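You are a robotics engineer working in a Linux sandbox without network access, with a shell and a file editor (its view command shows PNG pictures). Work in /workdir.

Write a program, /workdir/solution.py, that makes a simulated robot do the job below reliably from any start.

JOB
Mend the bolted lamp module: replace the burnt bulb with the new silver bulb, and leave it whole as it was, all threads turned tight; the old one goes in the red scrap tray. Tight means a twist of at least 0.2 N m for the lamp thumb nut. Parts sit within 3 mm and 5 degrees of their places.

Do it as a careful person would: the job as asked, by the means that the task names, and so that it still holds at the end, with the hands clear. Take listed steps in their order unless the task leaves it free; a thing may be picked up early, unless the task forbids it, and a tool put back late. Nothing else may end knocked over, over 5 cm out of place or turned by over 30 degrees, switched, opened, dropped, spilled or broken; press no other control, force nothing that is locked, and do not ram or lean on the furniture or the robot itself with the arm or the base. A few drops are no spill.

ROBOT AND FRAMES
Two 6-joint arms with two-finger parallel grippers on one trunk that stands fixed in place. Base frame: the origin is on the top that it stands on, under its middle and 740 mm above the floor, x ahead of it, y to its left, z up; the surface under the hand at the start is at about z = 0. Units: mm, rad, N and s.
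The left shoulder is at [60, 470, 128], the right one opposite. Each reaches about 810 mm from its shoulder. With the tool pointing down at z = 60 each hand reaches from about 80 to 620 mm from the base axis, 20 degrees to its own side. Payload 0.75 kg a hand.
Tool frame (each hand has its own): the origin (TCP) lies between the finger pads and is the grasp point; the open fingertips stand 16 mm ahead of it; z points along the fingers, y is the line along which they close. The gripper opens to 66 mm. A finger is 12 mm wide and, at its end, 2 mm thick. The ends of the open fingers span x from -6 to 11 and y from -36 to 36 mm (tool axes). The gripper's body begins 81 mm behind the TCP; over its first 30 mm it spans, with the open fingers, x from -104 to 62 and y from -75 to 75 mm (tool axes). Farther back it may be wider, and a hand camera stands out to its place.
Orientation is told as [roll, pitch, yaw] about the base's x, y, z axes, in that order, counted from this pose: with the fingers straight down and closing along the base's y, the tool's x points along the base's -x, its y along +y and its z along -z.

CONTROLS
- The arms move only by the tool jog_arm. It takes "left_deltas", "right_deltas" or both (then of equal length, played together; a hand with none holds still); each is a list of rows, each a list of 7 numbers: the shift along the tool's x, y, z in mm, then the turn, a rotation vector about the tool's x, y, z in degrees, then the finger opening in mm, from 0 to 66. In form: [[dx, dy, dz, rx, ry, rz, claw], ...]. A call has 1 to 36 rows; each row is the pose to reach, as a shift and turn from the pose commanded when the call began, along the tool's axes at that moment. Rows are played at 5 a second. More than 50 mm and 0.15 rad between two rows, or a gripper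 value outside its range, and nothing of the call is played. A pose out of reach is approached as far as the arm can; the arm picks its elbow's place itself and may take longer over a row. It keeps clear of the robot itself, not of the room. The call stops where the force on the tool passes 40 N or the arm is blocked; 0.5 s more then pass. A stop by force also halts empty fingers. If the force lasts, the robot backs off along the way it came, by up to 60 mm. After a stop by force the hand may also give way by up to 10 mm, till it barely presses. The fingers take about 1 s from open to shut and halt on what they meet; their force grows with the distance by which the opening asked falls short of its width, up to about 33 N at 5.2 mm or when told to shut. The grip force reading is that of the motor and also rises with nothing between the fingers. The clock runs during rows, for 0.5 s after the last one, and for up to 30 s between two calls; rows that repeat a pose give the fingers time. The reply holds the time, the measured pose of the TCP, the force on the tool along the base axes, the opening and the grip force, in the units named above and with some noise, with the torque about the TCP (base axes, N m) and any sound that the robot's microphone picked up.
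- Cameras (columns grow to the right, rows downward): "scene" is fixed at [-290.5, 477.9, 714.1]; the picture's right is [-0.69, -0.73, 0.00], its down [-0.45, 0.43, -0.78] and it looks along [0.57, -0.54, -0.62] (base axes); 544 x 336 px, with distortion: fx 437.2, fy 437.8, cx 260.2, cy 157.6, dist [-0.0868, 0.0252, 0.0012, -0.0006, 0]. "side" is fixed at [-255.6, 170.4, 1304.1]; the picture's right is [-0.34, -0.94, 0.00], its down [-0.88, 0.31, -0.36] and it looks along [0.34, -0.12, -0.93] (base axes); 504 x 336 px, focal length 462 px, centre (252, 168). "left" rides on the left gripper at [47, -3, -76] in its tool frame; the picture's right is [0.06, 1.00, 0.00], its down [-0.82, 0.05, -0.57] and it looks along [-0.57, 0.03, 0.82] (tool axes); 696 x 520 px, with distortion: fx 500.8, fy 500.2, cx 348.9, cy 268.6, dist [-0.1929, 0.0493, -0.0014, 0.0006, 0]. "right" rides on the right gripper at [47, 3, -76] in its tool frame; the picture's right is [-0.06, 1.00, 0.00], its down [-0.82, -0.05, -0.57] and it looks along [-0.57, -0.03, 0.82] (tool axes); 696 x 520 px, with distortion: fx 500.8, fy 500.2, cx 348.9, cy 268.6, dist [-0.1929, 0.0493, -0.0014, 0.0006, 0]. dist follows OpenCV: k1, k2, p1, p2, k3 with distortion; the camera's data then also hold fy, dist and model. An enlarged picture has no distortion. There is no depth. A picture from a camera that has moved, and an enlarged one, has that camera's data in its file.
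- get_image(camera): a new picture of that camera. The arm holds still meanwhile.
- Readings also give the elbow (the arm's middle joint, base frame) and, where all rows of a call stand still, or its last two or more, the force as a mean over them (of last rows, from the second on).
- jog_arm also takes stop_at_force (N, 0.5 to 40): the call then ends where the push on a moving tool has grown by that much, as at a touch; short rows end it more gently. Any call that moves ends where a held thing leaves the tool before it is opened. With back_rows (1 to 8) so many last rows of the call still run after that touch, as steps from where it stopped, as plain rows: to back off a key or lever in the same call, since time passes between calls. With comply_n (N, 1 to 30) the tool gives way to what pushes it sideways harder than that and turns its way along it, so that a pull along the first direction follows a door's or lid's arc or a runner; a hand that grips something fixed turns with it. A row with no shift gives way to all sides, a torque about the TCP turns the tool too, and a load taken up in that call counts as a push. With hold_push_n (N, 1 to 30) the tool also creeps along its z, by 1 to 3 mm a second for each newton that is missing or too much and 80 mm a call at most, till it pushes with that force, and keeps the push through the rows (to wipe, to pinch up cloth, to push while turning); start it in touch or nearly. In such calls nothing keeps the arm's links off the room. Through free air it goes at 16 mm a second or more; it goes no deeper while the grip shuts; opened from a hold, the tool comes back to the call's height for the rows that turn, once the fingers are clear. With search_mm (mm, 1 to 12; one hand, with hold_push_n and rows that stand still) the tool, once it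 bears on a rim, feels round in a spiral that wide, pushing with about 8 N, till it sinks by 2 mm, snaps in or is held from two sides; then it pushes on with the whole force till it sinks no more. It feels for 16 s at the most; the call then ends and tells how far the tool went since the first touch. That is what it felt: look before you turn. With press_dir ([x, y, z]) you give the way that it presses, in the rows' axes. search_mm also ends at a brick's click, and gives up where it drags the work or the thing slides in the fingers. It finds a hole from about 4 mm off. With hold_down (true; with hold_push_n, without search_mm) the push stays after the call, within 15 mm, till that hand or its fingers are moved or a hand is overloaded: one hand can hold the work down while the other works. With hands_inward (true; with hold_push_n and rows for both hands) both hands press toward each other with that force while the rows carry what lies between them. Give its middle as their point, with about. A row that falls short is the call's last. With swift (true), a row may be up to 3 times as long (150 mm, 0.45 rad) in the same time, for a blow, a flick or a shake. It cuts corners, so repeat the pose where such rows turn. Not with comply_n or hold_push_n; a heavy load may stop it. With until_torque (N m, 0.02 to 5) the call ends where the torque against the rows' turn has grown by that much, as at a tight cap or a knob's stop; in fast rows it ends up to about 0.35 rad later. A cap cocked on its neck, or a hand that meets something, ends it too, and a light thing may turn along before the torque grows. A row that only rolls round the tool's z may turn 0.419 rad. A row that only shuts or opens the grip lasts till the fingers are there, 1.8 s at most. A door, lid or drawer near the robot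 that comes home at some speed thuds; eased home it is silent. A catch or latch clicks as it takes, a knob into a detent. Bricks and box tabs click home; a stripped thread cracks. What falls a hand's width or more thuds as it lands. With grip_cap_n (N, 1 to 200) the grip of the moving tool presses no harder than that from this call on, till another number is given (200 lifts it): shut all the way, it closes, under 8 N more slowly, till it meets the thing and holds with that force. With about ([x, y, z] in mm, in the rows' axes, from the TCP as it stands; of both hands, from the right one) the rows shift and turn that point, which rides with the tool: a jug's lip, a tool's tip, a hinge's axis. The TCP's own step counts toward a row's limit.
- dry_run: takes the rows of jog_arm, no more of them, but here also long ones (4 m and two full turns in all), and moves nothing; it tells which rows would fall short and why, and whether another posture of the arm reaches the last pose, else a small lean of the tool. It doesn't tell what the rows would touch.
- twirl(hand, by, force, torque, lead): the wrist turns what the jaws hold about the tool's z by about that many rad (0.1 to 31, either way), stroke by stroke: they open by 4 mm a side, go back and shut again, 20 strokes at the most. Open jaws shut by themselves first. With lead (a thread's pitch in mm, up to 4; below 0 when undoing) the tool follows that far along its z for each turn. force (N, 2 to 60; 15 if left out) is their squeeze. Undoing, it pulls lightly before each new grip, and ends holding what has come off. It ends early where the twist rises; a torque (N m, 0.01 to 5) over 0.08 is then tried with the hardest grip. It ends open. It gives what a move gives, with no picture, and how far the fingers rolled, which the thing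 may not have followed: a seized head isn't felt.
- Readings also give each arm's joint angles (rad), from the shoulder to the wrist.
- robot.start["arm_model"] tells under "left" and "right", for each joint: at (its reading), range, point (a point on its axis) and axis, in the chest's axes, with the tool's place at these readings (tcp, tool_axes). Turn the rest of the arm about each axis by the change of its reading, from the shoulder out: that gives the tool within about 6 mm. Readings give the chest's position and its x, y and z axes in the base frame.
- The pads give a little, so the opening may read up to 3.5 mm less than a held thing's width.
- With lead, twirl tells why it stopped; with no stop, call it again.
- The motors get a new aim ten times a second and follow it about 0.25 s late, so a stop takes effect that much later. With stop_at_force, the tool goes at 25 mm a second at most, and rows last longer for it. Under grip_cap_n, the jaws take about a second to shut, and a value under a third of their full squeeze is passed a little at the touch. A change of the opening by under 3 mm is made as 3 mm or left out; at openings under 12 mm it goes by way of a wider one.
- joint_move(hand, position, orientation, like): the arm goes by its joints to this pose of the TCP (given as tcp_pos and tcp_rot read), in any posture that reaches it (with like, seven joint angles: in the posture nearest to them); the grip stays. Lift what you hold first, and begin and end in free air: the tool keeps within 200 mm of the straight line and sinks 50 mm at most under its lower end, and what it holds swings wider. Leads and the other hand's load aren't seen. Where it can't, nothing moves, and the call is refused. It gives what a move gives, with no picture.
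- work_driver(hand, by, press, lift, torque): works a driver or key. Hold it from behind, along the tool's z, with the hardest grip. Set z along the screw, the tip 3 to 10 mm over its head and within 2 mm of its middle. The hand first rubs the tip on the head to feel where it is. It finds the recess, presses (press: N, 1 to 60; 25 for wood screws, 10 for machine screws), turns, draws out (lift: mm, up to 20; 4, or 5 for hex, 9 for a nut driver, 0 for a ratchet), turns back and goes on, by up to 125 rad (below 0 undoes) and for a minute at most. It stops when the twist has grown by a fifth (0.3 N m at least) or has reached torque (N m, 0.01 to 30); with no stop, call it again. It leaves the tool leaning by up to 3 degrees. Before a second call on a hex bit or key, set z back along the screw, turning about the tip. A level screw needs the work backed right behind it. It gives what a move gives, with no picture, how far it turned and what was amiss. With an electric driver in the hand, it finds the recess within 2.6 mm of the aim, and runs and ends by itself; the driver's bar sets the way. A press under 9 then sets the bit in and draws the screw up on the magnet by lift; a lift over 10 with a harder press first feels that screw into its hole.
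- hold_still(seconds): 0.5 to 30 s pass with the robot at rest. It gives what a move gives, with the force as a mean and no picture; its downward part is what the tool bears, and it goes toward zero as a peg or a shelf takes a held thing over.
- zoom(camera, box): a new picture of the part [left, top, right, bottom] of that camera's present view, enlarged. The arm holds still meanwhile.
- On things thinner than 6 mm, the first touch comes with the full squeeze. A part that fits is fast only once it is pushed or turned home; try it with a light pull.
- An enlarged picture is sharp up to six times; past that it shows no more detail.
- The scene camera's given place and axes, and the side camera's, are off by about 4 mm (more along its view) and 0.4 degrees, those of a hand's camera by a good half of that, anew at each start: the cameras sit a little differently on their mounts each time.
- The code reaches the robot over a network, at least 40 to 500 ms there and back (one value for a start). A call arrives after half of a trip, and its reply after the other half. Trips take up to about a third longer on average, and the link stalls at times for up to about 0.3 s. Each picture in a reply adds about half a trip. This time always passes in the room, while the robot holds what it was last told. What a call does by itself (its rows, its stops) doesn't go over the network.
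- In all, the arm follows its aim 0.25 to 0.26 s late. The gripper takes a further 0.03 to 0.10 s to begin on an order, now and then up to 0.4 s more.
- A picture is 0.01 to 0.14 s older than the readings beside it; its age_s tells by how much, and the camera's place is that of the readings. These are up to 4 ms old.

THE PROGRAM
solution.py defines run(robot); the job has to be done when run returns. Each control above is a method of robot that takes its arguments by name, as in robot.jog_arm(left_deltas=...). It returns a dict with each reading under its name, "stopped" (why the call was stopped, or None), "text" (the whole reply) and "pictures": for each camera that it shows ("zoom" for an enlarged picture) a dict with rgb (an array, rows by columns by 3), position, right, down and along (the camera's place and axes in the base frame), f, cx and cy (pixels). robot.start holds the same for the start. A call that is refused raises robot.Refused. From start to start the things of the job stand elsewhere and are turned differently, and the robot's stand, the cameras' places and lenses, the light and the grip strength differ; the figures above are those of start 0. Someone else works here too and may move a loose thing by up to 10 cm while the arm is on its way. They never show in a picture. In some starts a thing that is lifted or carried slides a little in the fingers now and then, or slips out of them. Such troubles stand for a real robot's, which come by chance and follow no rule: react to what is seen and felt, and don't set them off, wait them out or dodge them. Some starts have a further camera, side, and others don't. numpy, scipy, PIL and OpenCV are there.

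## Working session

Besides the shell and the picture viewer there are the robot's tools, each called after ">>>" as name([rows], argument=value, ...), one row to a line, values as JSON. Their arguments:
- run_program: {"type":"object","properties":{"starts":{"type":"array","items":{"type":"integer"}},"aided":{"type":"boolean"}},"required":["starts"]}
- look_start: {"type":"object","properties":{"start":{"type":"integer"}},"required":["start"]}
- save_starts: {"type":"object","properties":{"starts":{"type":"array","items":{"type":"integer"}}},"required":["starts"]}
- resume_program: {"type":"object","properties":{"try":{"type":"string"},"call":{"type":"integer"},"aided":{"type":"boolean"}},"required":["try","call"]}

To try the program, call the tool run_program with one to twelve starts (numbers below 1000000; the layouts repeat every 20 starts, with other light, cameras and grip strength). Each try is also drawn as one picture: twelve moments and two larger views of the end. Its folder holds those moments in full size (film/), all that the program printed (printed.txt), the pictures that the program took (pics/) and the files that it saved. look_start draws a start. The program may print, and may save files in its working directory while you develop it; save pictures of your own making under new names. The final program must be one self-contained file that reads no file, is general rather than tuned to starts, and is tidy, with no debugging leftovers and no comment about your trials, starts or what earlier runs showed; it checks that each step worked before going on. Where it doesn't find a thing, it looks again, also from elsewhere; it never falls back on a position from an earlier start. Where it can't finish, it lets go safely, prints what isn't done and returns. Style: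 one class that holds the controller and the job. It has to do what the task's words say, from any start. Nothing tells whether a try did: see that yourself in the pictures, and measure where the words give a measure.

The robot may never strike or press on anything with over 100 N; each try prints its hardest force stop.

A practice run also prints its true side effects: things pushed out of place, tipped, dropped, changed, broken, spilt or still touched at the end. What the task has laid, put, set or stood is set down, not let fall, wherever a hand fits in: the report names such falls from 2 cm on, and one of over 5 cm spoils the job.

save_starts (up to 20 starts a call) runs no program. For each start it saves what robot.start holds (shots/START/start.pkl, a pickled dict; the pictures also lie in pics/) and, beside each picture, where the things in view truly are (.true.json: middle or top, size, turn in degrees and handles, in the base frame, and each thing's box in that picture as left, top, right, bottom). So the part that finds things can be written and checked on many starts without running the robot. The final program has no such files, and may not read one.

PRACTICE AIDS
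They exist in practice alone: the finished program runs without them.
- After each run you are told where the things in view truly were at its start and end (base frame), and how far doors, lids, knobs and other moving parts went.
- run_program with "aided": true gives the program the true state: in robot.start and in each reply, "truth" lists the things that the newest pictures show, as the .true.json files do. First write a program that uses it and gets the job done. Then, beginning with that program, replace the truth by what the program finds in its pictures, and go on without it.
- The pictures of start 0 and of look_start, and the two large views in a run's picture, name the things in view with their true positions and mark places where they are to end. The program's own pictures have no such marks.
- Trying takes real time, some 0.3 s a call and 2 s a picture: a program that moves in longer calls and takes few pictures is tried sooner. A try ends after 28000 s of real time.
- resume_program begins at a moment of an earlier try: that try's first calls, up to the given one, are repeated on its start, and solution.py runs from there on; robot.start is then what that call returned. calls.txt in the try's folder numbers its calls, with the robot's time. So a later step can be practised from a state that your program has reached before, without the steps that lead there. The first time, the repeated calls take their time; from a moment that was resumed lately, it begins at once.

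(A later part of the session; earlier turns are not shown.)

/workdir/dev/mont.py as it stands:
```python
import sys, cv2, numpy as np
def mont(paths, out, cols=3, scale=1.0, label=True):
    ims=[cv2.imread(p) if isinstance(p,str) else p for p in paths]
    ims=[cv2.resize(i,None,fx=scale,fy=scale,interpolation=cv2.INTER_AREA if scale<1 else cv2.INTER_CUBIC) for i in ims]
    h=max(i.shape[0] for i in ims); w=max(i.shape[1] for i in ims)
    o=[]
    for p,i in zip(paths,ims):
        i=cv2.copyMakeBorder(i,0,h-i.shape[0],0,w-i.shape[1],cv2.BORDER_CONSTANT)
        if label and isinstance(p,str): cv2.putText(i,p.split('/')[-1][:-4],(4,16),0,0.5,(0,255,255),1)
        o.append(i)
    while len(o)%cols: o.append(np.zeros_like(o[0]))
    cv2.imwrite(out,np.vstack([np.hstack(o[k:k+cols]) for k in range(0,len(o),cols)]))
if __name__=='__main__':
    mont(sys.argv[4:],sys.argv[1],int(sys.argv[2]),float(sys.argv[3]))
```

>>> run_program(starts=[0], aided=true)

```text
start 0: the program ran to its end; ended at 146 s after 75 calls; force stops 0; side effects: lr nut is still touched; picture: runs/009_start0/film.png
truly, at the start (base frame, mm): new silver bulb middle [193.0, 210.0, 28.0], turned -50.0 degrees; bulb clamp middle [250.0, 50.0, 39.0], turned -90.0 degrees; heat shield middle [250.0, 50.0, 72.0], turned -90.0 degrees; spacer sleeve middle [250.0, 92.0, 49.0], turned -90.0 degrees; spacer sleeve middle [250.0, 8.0, 49.0], turned -90.0 degrees; lamp thumb nut middle [250.0, 92.0, 79.0], turned -90.0 degrees; lamp thumb nut middle [250.0, 8.0, 79.0], turned -90.0 degrees; burnt bulb middle [250.0, 50.0, 52.0], turned -90.0 degrees; red scrap tray top [270.0, -240.0, 4.0], turned -90.0 degrees; lamp module leaflet middle [522.0, 135.0, 133.0], turned -89.0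 degrees; red scrap tray middle [270.0, -240.0, 18.0], turned -90.0 degrees
truly, at the end (base frame, mm): new silver bulb middle [193.0, 210.0, 28.0], turned -50.0 degrees; bulb clamp middle [250.0, 50.0, 39.0], turned -90.0 degrees; heat shield middle [250.0, 50.0, 72.0], turned -90.0 degrees; spacer sleeve middle [250.0, 92.0, 49.0], turned -90.0 degrees; lamp thumb nut middle [229.0, 90.0, 116.0], turned -158.0 degrees; lamp thumb nut middle [250.0, 8.0, 79.0], turned -90.0 degrees; burnt bulb middle [250.0, 50.0, 52.0], turned -90.0 degrees; red scrap tray top [270.0, -240.0, 4.0], turned -90.0 degrees; red scrap tray middle [270.0, -240.0, 18.0], turned -90.0 degrees; lamp module leaflet middle [522.0, 135.0, 133.0], turned -89.0 degrees
13  0.03]
2 dt 3.299999999999997 gap 23.2 32.1 [0.23, 0.33, 0.02] [ 0.17  0.35  0.87  0.04  0.17 -0.91]
settle 0 [ 0.48 -0.04  0.39  0.03 -0.   -0.02]
3 dt 3.3000000000000043 gap 23.2 32.3 [-0.33, 0.06, -0.06] [-0.12  0.63  0.16  0.15  0.01 -0.75]
settle 0 [-0.25  0.75 -0.89  0.05  0.    0.13]
4 dt 3.200000000000003 gap 23.2 32.2 [-0.3, -0.07, -0.06] [ 0.42  1.61  0.69  0.32  0.15 -0.96]
  rise 0.6612427495398094 [-0.3, 2.3, -14.6]
    true lamp thumb nut [250.0, 92.0, 81.0] 101.0 0
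    true lamp thumb nut [250.0, 8.0, 79.0] -90.0 0
settle 3 [ 0.55 -1.08  0.58 -0.18 -0.1   0.21]
5 dt 3.299999999999997 gap 23.2 32.3 [0.2, 0.39, -0.02] [ 0.05 -0.34  0.05 -0.1   0.03 -0.97]
  rise 1.949560167979996 [3.6, -6.4, -6.5]
settle 0 [ 0.27 -0.04 -1.32  0.09  0.14  0.04]
6 dt 3.299999999999997 gap 23.2 32.4 [-0.37, 0.03, -0.07] [ 0.12  0.78  1.46  0.06 -0.01 -0.78]
  rise 1.2450742154185264 [1.0, 2.2, -17.2]
    true lamp thumb nut [250.0, 92.0, 82.0] 102.0 0
    true lamp thumb nut [250.0, 8.0, 79.0] -90.0 0
settle 0 [-0.17 -0.62 -0.74 -0.06  0.19  0.36]
7 dt 2.700000000000003 gap 23.2 31.7 [0.09, 0.03, -0.08] [ 0.22  0.68  1.24  0.06 -0.13 -1.02]
  rise 1.461628302028572 [1.3, -2.3, -10.2]
settle 0 [ 0.67 -0.09 -0.79  0.19 -0.11  0.04]
8 dt 3.200000000000003 gap 23.2 32.1 [-0.4, -0.22, -0.09] [ 0.18  0.82  1.49  0.03  0.04 -0.75]
  rise 1.806648265885599 [0.3, -1.5, -10.7]
    true lamp thumb nut [250.0, 92.0, 83.0] 102.0 0
    true lamp thumb nut [250.0, 8.0, 79.0] -90.0 0
settle 0 [-0.13 -0.17 -0.76  0.11  0.25 -0.03]
9 dt 2.700000000000003 gap 23.2 32.4 [-0.21, -0.17, -0.11] [ 0.26  0.75  1.3   0.04 -0.12 -1.07]
  rise 1.6252774845851263 [0.1, -1.0, -9.5]
settle 0 [ 0.26 -0.07 -1.2   0.19 -0.04 -0.04]
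10 dt 3.200000000000003 gap 23.2 32.5 [-0.28, -0.09, -0.09] [ 0.38  1.02  1.7   0.08  0.07 -0.97]
  rise 1.7073151094720629 [-2.6, 5.2, -12.8]
    true lamp thumb nut [250.0, 92.0, 84.0] 102.0 0
    true lamp thumb nut [250.0, 8.0, 79.0] -90.0 0
settle 0 [ 0.18  0.35 -0.88  0.33 -0.01  0.04]
11 dt 2.6999999999999886 gap 23.2 32.7 [0.3, 0.16, 0.01] [ 0.13  1.47  1.35  0.15  0.13 -0.67]
  rise 8.100996202076658 [3.0, -7.8, 0.4]
    true lamp thumb nut [251.0, 91.0, 93.0] -79.0 0
    true lamp thumb nut [250.0, 8.0, 79.0] -90.0 0
== checkpoint off call 71 t 138.7
    true lamp thumb nut [251.0, 90.0, 119.0] -79.0 0
    true lamp thumb nut [250.0, 8.0, 79.0] -90.0 0
    true lamp thumb nut [229.0, 90.0, 116.0] -158.0 1
    true lamp thumb nut [250.0, 8.0, 79.0] -90.0 0
```

```bash
cd /workdir; R=$(ls -d runs/* | tail -1); cat $R/printed.txt | sed 's/  */ /g' | grep -v '8.0, 79' | head -60; python3 dev/mont.py view/a.png 3 0.8 $(ls $R/pics/*_left.png | tail -3)
```

```text
left mount [-1.98 0.61 2.11 0.43 -0.15 0.09] 0.9194567429251129
right mount [-3.69 1.3 3.54 -0.32 -0.1 0.07] 0.9264976969246143
 sight 0.66 1419 [-0.64 3.62 2.46 -0.55 1.28 -3.61]
 sight 0.59 1403 [ 0.06 -0.11 -0.13 0.04 0.18 0.01]
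 sight 0.59 1399 [ 0.37 0.43 0.79 -0.4 -0. -0.25]
 sight 0.64 930 [-0.23 -0.3 -0.59 0.38 0.11 0.05]
== checkpoint cal call 9 t 18.6
left hand would fall short: row 9, 10, 11, 12 (row 9: joint 6 at its end (1 is at the shoulder); short by 2.0 mm and 0.541 rad; another posture of the arm reaches the last pose)
settle 2 [-0.28 -0.76 0.6 -0.19 -0.02 0.12]
0 dt 3.200000000000003 gap 23.8 30.9 [0.2, 0.31, -0.02] [-0.1 -0.24 0.04 -0.06 0.09 -0.55]
settle 0 [0.27 0.14 0.08 0.01 0.06 0.02]
1 dt 3.1000000000000014 gap 23.4 30.9 [0.04, 0.21, -0.05] [-0.23 0.25 0.34 0.08 -0.01 -0.41]
settle 0 [-0.32 -0.68 -0.5 -0.2 0.13 0.03]
2 dt 3.299999999999997 gap 23.2 32.1 [0.23, 0.33, 0.02] [ 0.17 0.35 0.87 0.04 0.17 -0.91]
settle 0 [ 0.48 -0.04 0.39 0.03 -0. -0.02]
3 dt 3.3000000000000043 gap 23.2 32.3 [-0.33, 0.06, -0.06] [-0.12 0.63 0.16 0.15 0.01 -0.75]
settle 0 [-0.25 0.75 -0.89 0.05 0. 0.13]
4 dt 3.200000000000003 gap 23.2 32.2 [-0.3, -0.07, -0.06] [ 0.42 1.61 0.69 0.32 0.15 -0.96]
 rise 0.6612427495398094 [-0.3, 2.3, -14.6]
 true lamp thumb nut [250.0, 92.0, 81.0] 101.0 0
settle 3 [ 0.55 -1.08 0.58 -0.18 -0.1 0.21]
5 dt 3.299999999999997 gap 23.2 32.3 [0.2, 0.39, -0.02] [ 0.05 -0.34 0.05 -0.1 0.03 -0.97]
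 rise 1.949560167979996 [3.6, -6.4, -6.5]
settle 0 [ 0.27 -0.04 -1.32 0.09 0.14 0.04]
6 dt 3.299999999999997 gap 23.2 32.4 [-0.37, 0.03, -0.07] [ 0.12 0.78 1.46 0.06 -0.01 -0.78]
 rise 1.2450742154185264 [1.0, 2.2, -17.2]
 true lamp thumb nut [250.0, 92.0, 82.0] 102.0 0
settle 0 [-0.17 -0.62 -0.74 -0.06 0.19 0.36]
7 dt 2.700000000000003 gap 23.2 31.7 [0.09, 0.03, -0.08] [ 0.22 0.68 1.24 0.06 -0.13 -1.02]
 rise 1.461628302028572 [1.3, -2.3, -10.2]
settle 0 [ 0.67 -0.09 -0.79 0.19 -0.11 0.04]
8 dt 3.200000000000003 gap 23.2 32.1 [-0.4, -0.22, -0.09] [ 0.18 0.82 1.49 0.03 0.04 -0.75]
 rise 1.806648265885599 [0.3, -1.5, -10.7]
 true lamp thumb nut [250.0, 92.0, 83.0] 102.0 0
settle 0 [-0.13 -0.17 -0.76 0.11 0.25 -0.03]
9 dt 2.700000000000003 gap 23.2 32.4 [-0.21, -0.17, -0.11] [ 0.26 0.75 1.3 0.04 -0.12 -1.07]
 rise 1.6252774845851263 [0.1, -1.0, -9.5]
settle 0 [ 0.26 -0.07 -1.2 0.19 -0.04 -0.04]
10 dt 3.200000000000003 gap 23.2 32.5 [-0.28, -0.09, -0.09] [ 0.38 1.02 1.7 0.08 0.07 -0.97]
 rise 1.7073151094720629 [-2.6, 5.2, -12.8]
 true lamp thumb nut [250.0, 92.0, 84.0] 102.0 0
settle 0 [ 0.18 0.35 -0.88 0.33 -0.01 0.04]
11 dt 2.6999999999999886 gap 23.2 32.7 [0.3, 0.16, 0.01] [ 0.13 1.47 1.35 0.15 0.13 -0.67]
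 rise 8.100996202076658 [3.0, -7.8, 0.4]
 true lamp thumb nut [251.0, 91.0, 93.0] -79.0 0
== checkpoint off call 71 t 138.7
 true lamp thumb nut [251.0, 90.0, 119.0] -79.0 0
 true lamp thumb nut [229.0, 90.0, 116.0] -158.0 1
```

View /workdir/view/a.png

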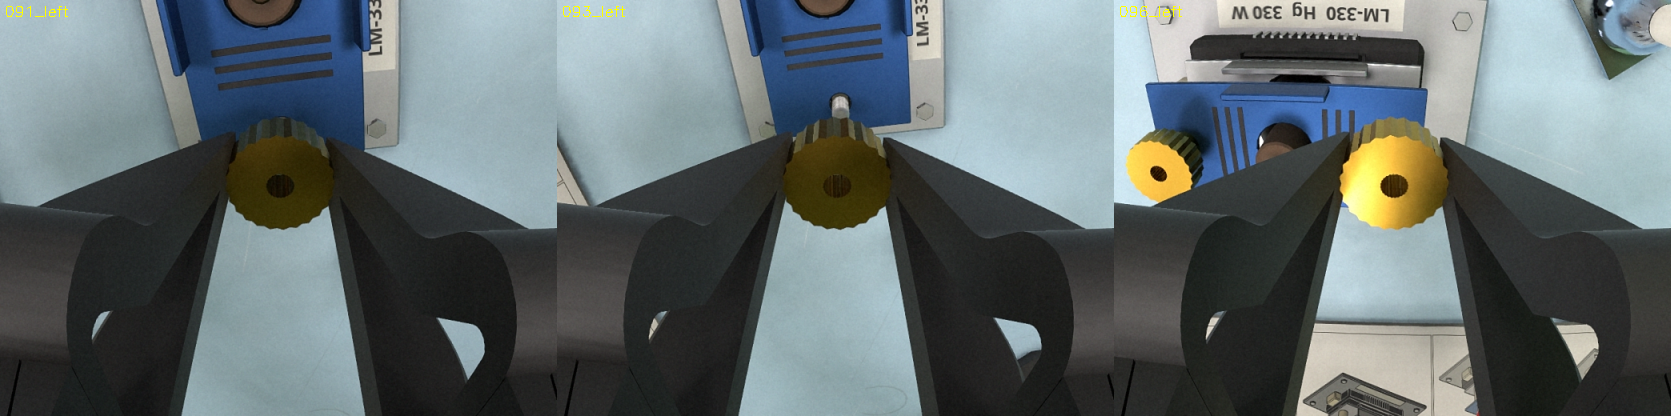

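```bash
cd /workdir && ls -la . dev runs && cat dev/build.sh && cat dev/vis.py
```

```text
.:
total 68
drwxr-xr-x  9 agent agent  4096 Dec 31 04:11 .
drwxr-xr-x 22 root  root   4096 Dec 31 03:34 ..
drwxr-xr-x  2 agent agent  4096 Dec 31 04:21 __pycache__
drwxr-xr-x  2 agent agent  4096 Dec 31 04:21 dev
drwxr-xr-x  2 agent agent  4096 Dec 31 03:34 pics
drwxr-xr-x 13 agent agent  4096 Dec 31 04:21 runs
drwxr-xr-x 22 agent agent  4096 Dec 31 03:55 shots
-rw-r--r--  1 agent agent 27857 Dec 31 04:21 solution.py
drwxr-xr-x  3 agent agent  4096 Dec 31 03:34 start0
drwxr-xr-x  2 agent agent  4096 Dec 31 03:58 view

dev:
total 172
drwxr-xr-x 2 agent agent  4096 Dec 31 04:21 .
drwxr-xr-x 9 agent agent  4096 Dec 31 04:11 ..
-rw-r--r-- 1 agent agent   684 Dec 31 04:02 an1.py
-rw-r--r-- 1 agent agent  1231 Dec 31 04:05 an2.py
-rw-r--r-- 1 agent agent  1616 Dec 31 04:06 an3.py
-rw-r--r-- 1 agent agent  1391 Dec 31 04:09 an4.py
-rw-r--r-- 1 agent agent  1738 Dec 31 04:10 an5.py
-rw-r--r-- 1 agent agent  3823 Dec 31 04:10 an6.py
-rw-r--r-- 1 agent agent   593 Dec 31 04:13 an7.py
-rw-r--r-- 1 agent agent  3248 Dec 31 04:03 ba0.py
-rw-r--r-- 1 agent agent  3348 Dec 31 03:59 base.py
-rwxr-xr-x 1 agent agent   164 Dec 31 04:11 build.sh
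-rw-r--r-- 1 agent agent  9682 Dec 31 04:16 ctl.py
-rw-r--r-- 1 agent agent   591 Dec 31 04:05 dbg.py
-rw-r--r-- 1 agent agent  1681 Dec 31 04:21 devlib.py
-rw-r--r-- 1 agent agent  1076 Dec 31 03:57 e1.py
-rw-r--r-- 1 agent agent   874 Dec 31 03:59 e2.py
-rw-r--r-- 1 agent agent   875 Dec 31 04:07 e3.py
-rw-r--r-- 1 agent agent  1303 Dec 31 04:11 e4.py
-rw-r--r-- 1 agent agent   722 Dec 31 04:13 e5.py
-rw-r--r-- 1 agent agent   858 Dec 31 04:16 e6.py
-rw-r--r-- 1 agent agent  1579 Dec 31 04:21 e7.py
-rw-r--r-- 1 agent agent   652 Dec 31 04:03 grid.py
-rw-r--r-- 1 agent agent  1121 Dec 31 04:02 kin.py
-rw-r--r-- 1 agent agent  1958 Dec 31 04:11 models.py
-rw-r--r-- 1 agent agent   819 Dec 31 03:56 mont.py
-rw-r--r-- 1 agent agent 42870 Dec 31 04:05 poses4.pkl
-rw-r--r-- 1 agent agent 13014 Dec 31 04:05 vis.py

runs:
total 52
drwxr-xr-x 13 agent agent 4096 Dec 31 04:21 .
drwxr-xr-x  9 agent agent 4096 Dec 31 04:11 ..
drwxr-xr-x  4 agent agent 4096 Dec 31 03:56 002_start2
drwxr-xr-x  4 agent agent 4096 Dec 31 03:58 003_start0
drwxr-xr-x  4 agent agent 4096 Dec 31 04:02 004_start0
drwxr-xr-x  4 agent agent 4096 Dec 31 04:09 005_start0
drwxr-xr-x  4 agent agent 4096 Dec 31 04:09 005_start16
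drwxr-xr-x  4 agent agent 4096 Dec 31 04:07 005_start27
drwxr-xr-x  4 agent agent 4096 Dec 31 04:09 005_start38
drwxr-xr-x  4 agent agent 4096 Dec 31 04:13 006_start0
drwxr-xr-x  4 agent agent 4096 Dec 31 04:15 007_start0
drwxr-xr-x  4 agent agent 4096 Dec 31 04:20 008_start0
drwxr-xr-x  4 agent agent 4096 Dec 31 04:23 009_start0
#!/bin/bash
cd /workdir; cat dev/vis.py dev/models.py dev/ctl.py "$@" | grep -v -E '^from (vis|models|ctl) import' > solution.py; python3 -m py_compile solution.py
import cv2
import numpy as np
from scipy.spatial.transform import Rotation

# ---------------------------------------------------------------- poses

def pose(position=(0, 0, 0), turn=None):
    """A 4 x 4 pose from a position and a rotation matrix."""
    out = np.eye(4)
    out[:3, 3] = position
    if turn is not None:
        out[:3, :3] = turn
    return out


def rot(axes, degrees):
    return Rotation.from_euler(axes, degrees, degrees=True).as_matrix()


def nudge(x):
    """The pose made of a shift x[:3] (mm) and a rotation vector x[3:] (degrees)."""
    return pose(x[:3], Rotation.from_rotvec(x[3:], degrees=True).as_matrix())


def unnudge(T):
    return np.r_[T[:3, 3], Rotation.from_matrix(T[:3, :3]).as_rotvec(degrees=True)]


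def inv(T):
    return pose(-T[:3, :3].T @ T[:3, 3], T[:3, :3].T)


def carry(T, points):
    return np.asarray(points, float) @ T[:3, :3].T + T[:3, 3]


# ---------------------------------------------------------------- shapes
# A shape holds sampled edges (point, tangent), lathed walls whose outline depends on the view
# (x, y, z, radius, slope), and convex solids (rows of outward normal and offset) that hide edges.

def shape(edges=(), walls=(), solids=()):
    return dict(edges=np.reshape(edges, (-1, 6)), walls=np.reshape(walls, (-1, 5)), solids=list(solids))


def join(*parts):
    return shape(np.vstack([p['edges'] for p in parts]), np.vstack([p['walls'] for p in parts]),
                 [s for p in parts for s in p['solids']])


def lines(corners, step=2.0, closed=True):
    corners = np.array(corners, float)
    ends = np.roll(corners, -1, axis=0)
    edges = []
    for a, b in list(zip(corners, ends))[:None if closed else -1]:
        length = np.linalg.norm(b - a)
        count = max(1, round(length / step))
        edges += [np.r_[a + (b - a) * (k + 0.5) / count, (b - a) / length] for k in range(count)]
    return shape(edges)


def rectangle(xs, ys, z, step=2.0):
    return lines([(xs[0], ys[0], z), (xs[1], ys[0], z), (xs[1], ys[1], z), (xs[0], ys[1], z)], step)


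def ring(radius, z, at=(0, 0), step=1.5):
    a = np.linspace(0, 2 * np.pi, max(8, round(2 * np.pi * radius / step)), endpoint=False)
    c, s, zero = np.cos(a), np.sin(a), 0 * a
    return shape(np.c_[at[0] + radius * c, at[1] + radius * s, z + zero, -s, c, zero])


def hull(points):
    from scipy.spatial import ConvexHull
    return shape(solids=[np.unique(ConvexHull(points).equations.round(6), axis=0)])


def slab(xs, ys, zs):
    return hull([(x, y, z) for x in xs for y in ys for z in zs])


def box(xs, ys, zs, step=2.0):
    uprights = [lines([(x, y, zs[0]), (x, y, zs[1])], step, False) for x in xs for y in ys]
    return join(slab(xs, ys, zs), rectangle(xs, ys, zs[0], step), rectangle(xs, ys, zs[1], step), *uprights)


def lathe(profile, at=(0, 0), step=1.5):
    """A convex turned body from (radius, z) pairs that rise in z."""
    walls = []
    for (r0, z0), (r1, z1) in zip(profile, profile[1:]):
        count = max(1, round(np.hypot(r1 - r0, z1 - z0) / step))
        walls += [(*at, z0 + (z1 - z0) * t, r0 + (r1 - r0) * t, (r1 - r0) / (z1 - z0))
                  for t in (np.arange(count) + 0.5) / count]
    angles = np.linspace(0, 2 * np.pi, 16, endpoint=False)
    corners = [(at[0] + r * np.cos(a), at[1] + r * np.sin(a), z) for r, z in profile for a in angles]
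    return join(shape(walls=walls), hull(corners))


def drum(radius, zs, at=(0, 0), step=1.5):
    return join(lathe([(radius, zs[0]), (radius, zs[1])], at, step), *[ring(radius, z, at, step) for z in zs])


# ---------------------------------------------------------------- pictures

def project(picture, points):
    """Pixels of points given in the camera's frame."""
    depth = np.maximum(points[..., 2], 1.0)
    a, b = points[..., 0] / depth, points[..., 1] / depth
    if 'dist' in picture:
        k1, k2, p1, p2, k3 = picture['dist']
        rr = np.minimum(a * a + b * b, 1.5)
        gain = 1 + rr * (k1 + rr * (k2 + rr * k3))
        a, b = (a * gain + 2 * p1 * a * b + p2 * (rr + 2 * a * a),
                b * gain + p1 * (rr + 2 * b * b) + 2 * p2 * a * b)
    return np.stack([picture['f'] * a + picture['cx'], picture.get('fy', picture['f']) * b + picture['cy']], -1)


def camera_pose(picture):
    axes = np.array([picture['right'], picture['down'], picture['along']], float).T
    return pose(picture['position'], Rotation.from_matrix(axes).as_matrix())


def hidden(points, bodies, margin=0.0):
    """Which points (camera frame) lie behind the solids of the bodies: (shape, pose in the camera's frame)."""
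    out = np.zeros(len(points), bool)
    for body, T in bodies:
        back = inv(T)
        eye, ends = back[:3, 3], carry(back, points)
        for planes in body['solids']:
            start = planes[:, :3] @ eye + planes[:, 3] - margin
            rise = (ends - eye) @ planes[:, :3].T
            t = -start / np.where(np.abs(rise) < 1e-9, 1e-9, rise)
            enter = np.where(rise < 0, t, 0).max(1)
            leave = np.where(rise > -1e-9, t, 1).min(1)
            out |= np.maximum(enter, 0) < np.minimum(leave, 1)
    return out


def outline(picture, bodies, blockers=()):
    """Points and tangents (camera frame) of the bodies' edges that the camera sees."""
    points, tangents = [], []
    for body, T in bodies:
        edges = [body['edges']]
        x, y, z, radius, slope = body['walls'].T
        eye = inv(T)[:3, 3]
        cosine = (radius + slope * (eye[2] - z)) / np.maximum(np.hypot(eye[0] - x, eye[1] - y), 1e-6)
        for side in (-1, 1):
            a = np.arctan2(eye[1] - y, eye[0] - x) + side * np.arccos(np.clip(cosine, -1, 1))
            c, s = np.cos(a), np.sin(a)
            edges.append(np.c_[x + radius * c, y + radius * s, z, slope * c, slope * s, 1 + 0 * a][np.abs(cosine) < 0.9])
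        edges = np.vstack(edges)
        points.append(carry(T, edges[:, :3]))
        tangents.append(edges[:, 3:] @ T[:3, :3].T)
    points, tangents = np.vstack(points), np.vstack(tangents)
    pixels = project(picture, points)
    length = np.linalg.norm(project(picture, points + tangents) - pixels, axis=1)
    rows, columns = picture['rgb'].shape[:2]
    keep = ((points[:, 2] > 20) & (pixels > 4).all(1) & (pixels < (columns - 5, rows - 5)).all(1)
            & (length * points[:, 2] > 0.25 * picture['f']))
    points, tangents = points[keep], tangents[keep]
    keep = ~hidden(points, bodies, -0.08) & ~hidden(points, blockers, 1.0)
    return points[keep], tangents[keep]


def edge_normals(picture, points, tangents):
    pixels = project(picture, points)
    along = project(picture, points + 0.1 * tangents) - pixels
    along /= np.maximum(np.linalg.norm(along, axis=-1, keepdims=True), 1e-9)
    return pixels, np.stack([-along[..., 1], along[..., 0]], -1)


def toned(picture):
    """The picture with its darks opened up, and the level of its grain."""
    if 'toned' not in picture:
        tone = cv2.GaussianBlur(np.float32(picture['rgb'] / 255.0) ** 0.75 * 255, (0, 0), 0.6)
        picture['toned'] = tone
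        picture['grain'] = float(np.median(np.linalg.norm(np.diff(cv2.blur(tone, (1, 5)), axis=1), axis=2)))
    return picture['toned'], picture['grain']


def edge_candidates(picture, pixels, normals, reach):
    """Offsets along the normals at which the colour changes fastest, and how clear each is (0 to 1)."""
    tone, grain = toned(picture)
    offsets = np.arange(-reach - 1, reach + 1.01, 0.5)
    along = np.c_[normals[:, 1], -normals[:, 0]]
    profile = 0
    for shift in (-2, -1, 0, 1, 2):
        grid = np.float32((pixels + shift * along)[:, None] + offsets[None, :, None] * normals[:, None])
        profile = profile + cv2.remap(tone, grid, None, cv2.INTER_LINEAR, borderMode=cv2.BORDER_REPLICATE) / 5
    slope = np.linalg.norm(profile[:, 2:] - profile[:, :-2], axis=2)
    left, mid, right = slope[:, :-2], slope[:, 1:-1], slope[:, 2:]
    place = offsets[2:-2] + 0.25 * np.clip((left - right) / np.minimum(left - 2 * mid + right, -1e-6), -1, 1)
    excess = np.maximum(mid - 2.0 * grain, 0) * ((mid >= left) & (mid > right))
    clear = excess / (excess + 3.0 + 2.0 * grain)
    best = np.argsort(-clear, axis=1)[:, :6]
    return np.take_along_axis(place, best, 1), np.take_along_axis(clear, best, 1)


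def fit(picture, bodies, frame, spread, blockers=(), start=None, reach=(8, 4, 2.5)):
    """Move the bodies, given in a frame that is given in the camera's, until their edges lie on the picture's.

    spread is how far (mm and degrees, in that frame) they may plausibly be off. Returns the move,
    the share of the edges that were found, and their number.
    """
    spread = np.maximum(np.asarray(spread, float), 1e-3)
    move = np.eye(4) if start is None else start
    score = count = 0
    for width in reach:
        T = frame @ move
        points, tangents = outline(picture, [(b, T @ B) for b, B in bodies], blockers)
        count = len(points)
        if count < 12:
            return move, 0.0, count
        pixels, normals = edge_normals(picture, points, tangents)
        place, clear = edge_candidates(picture, pixels, normals, width + 1)
        local = carry(inv(T), points)
        base = project(picture, points)
        slopes = np.stack([((project(picture, carry(T @ nudge(0.01 * e), local)) - base) * normals).sum(1) * 100
                           for e in np.eye(6)], 1)
        step, offset = np.zeros(6), unnudge(move)
        for blur in np.geomspace(width / 2, max(width / 5, 0.55), 8):
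            miss = place - (slopes @ step)[:, None]
            near = clear ** 2 * np.exp(-0.5 * (miss / blur) ** 2)
            weight = near / (near.sum(1, keepdims=True) + 0.08) / (3 * blur ** 2)
            normal = slopes.T @ (slopes * weight.sum(1)[:, None]) + np.diag(spread ** -2)
            step = np.linalg.solve(normal, slopes.T @ (weight * place).sum(1) - offset / spread ** 2)
        move = move @ nudge(step)
        miss = place - (slopes @ step)[:, None]
        score = float((clear * np.exp(-0.5 * (miss / 0.9) ** 2)).max(1).mean())
    return move, score, count


def edge_maps(picture, slack):
    """For eight directions: how clear an edge of that direction is within slack pixels."""
    key = ('maps', slack)
    if key not in picture:
        tone, grain = toned(picture)
        tone = cv2.GaussianBlur(tone, (0, 0), 0.8)
        gx, gy = (cv2.Sobel(tone, -1, 1 - k, k, scale=0.125) for k in (0, 1))
        xx, xy, yy = (gx * gx).sum(2), (gx * gy).sum(2), (gy * gy).sum(2)
        excess = np.maximum(np.sqrt(np.hypot(xx - yy, 2 * xy)) - 1.5 * grain, 0)
        clear, angle = excess / (excess + 3.0 + 1.5 * grain), np.arctan2(2 * xy, xx - yy)
        disc = cv2.getStructuringElement(cv2.MORPH_ELLIPSE, (2 * slack + 1,) * 2)
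        maps = [cv2.dilate(clear * np.maximum(np.cos(angle - k * np.pi / 4), 0) ** 3, disc) for k in range(8)]
        picture[key] = np.pad(np.stack([cv2.GaussianBlur(m, (0, 0), slack / 2) for m in maps]), ((0, 0), (1, 1), (1, 1)))
    return picture[key]


def lattice(spans, steps):
    """All moves on a grid: per axis (shift, then turn) a half span and a step."""
    axes = [np.arange(-(s // d), s // d + 1) * d if s else [0.0] for s, d in zip(spans, steps)]
    return np.stack(np.meshgrid(*axes, indexing='ij'), -1).reshape(-1, 6)


def search(picture, bodies, frame, moves, spread, blockers=(), slack=3, tries=5):
    """Like fit, but begun from the most promising of many moves (rows as for nudge)."""
    points, tangents = outline(picture, [(b, frame @ B) for b, B in bodies], blockers)
    if len(points) < 12:
        return np.eye(4), 0.0, len(points)
    pick = np.linspace(0, len(points) - 1, min(len(points), 160)).astype(int)
    local, heading = carry(inv(frame), points[pick]), tangents[pick] @ frame[:3, :3]
    maps = edge_maps(picture, slack)
    scores, middles = [], []
    for chunk in np.array_split(moves, len(moves) // 2000 + 1):
        turns = np.float32(frame[:3, :3] @ Rotation.from_rotvec(chunk[:, 3:], degrees=True).as_matrix()).transpose(0, 2, 1)
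        pixels, normals = edge_normals(picture, np.float32(local) @ turns + np.float32(carry(frame, chunk[:, :3]))[:, None],
                                       np.float32(heading) @ turns)
        way = np.rint(np.arctan2(normals[..., 1], normals[..., 0]) * 8 / np.pi).astype(int) % 8
        cell = np.clip(np.rint(pixels) + 1, 0, (maps.shape[2] - 1, maps.shape[1] - 1)).astype(int)
        scores.append(maps[way, cell[..., 1], cell[..., 0]].mean(1))
        middles.append(pixels[:, ::20])
    scores, middles = np.concatenate(scores), np.concatenate(middles)
    results = []
    for _ in range(tries):
        best = np.argmax(scores)
        if scores[best] <= 0:
            break
        results.append(fit(picture, bodies, frame, spread, blockers, nudge(moves[best]), (2 * slack + 2, 5, 3, 2.5)))
        scores[np.linalg.norm(middles - middles[best], axis=2).mean(1) < 1.5 * slack] = 0
    return max(results, key=lambda r: r[1] * min(r[2], len(points)), default=(np.eye(4), 0.0, 0))
```

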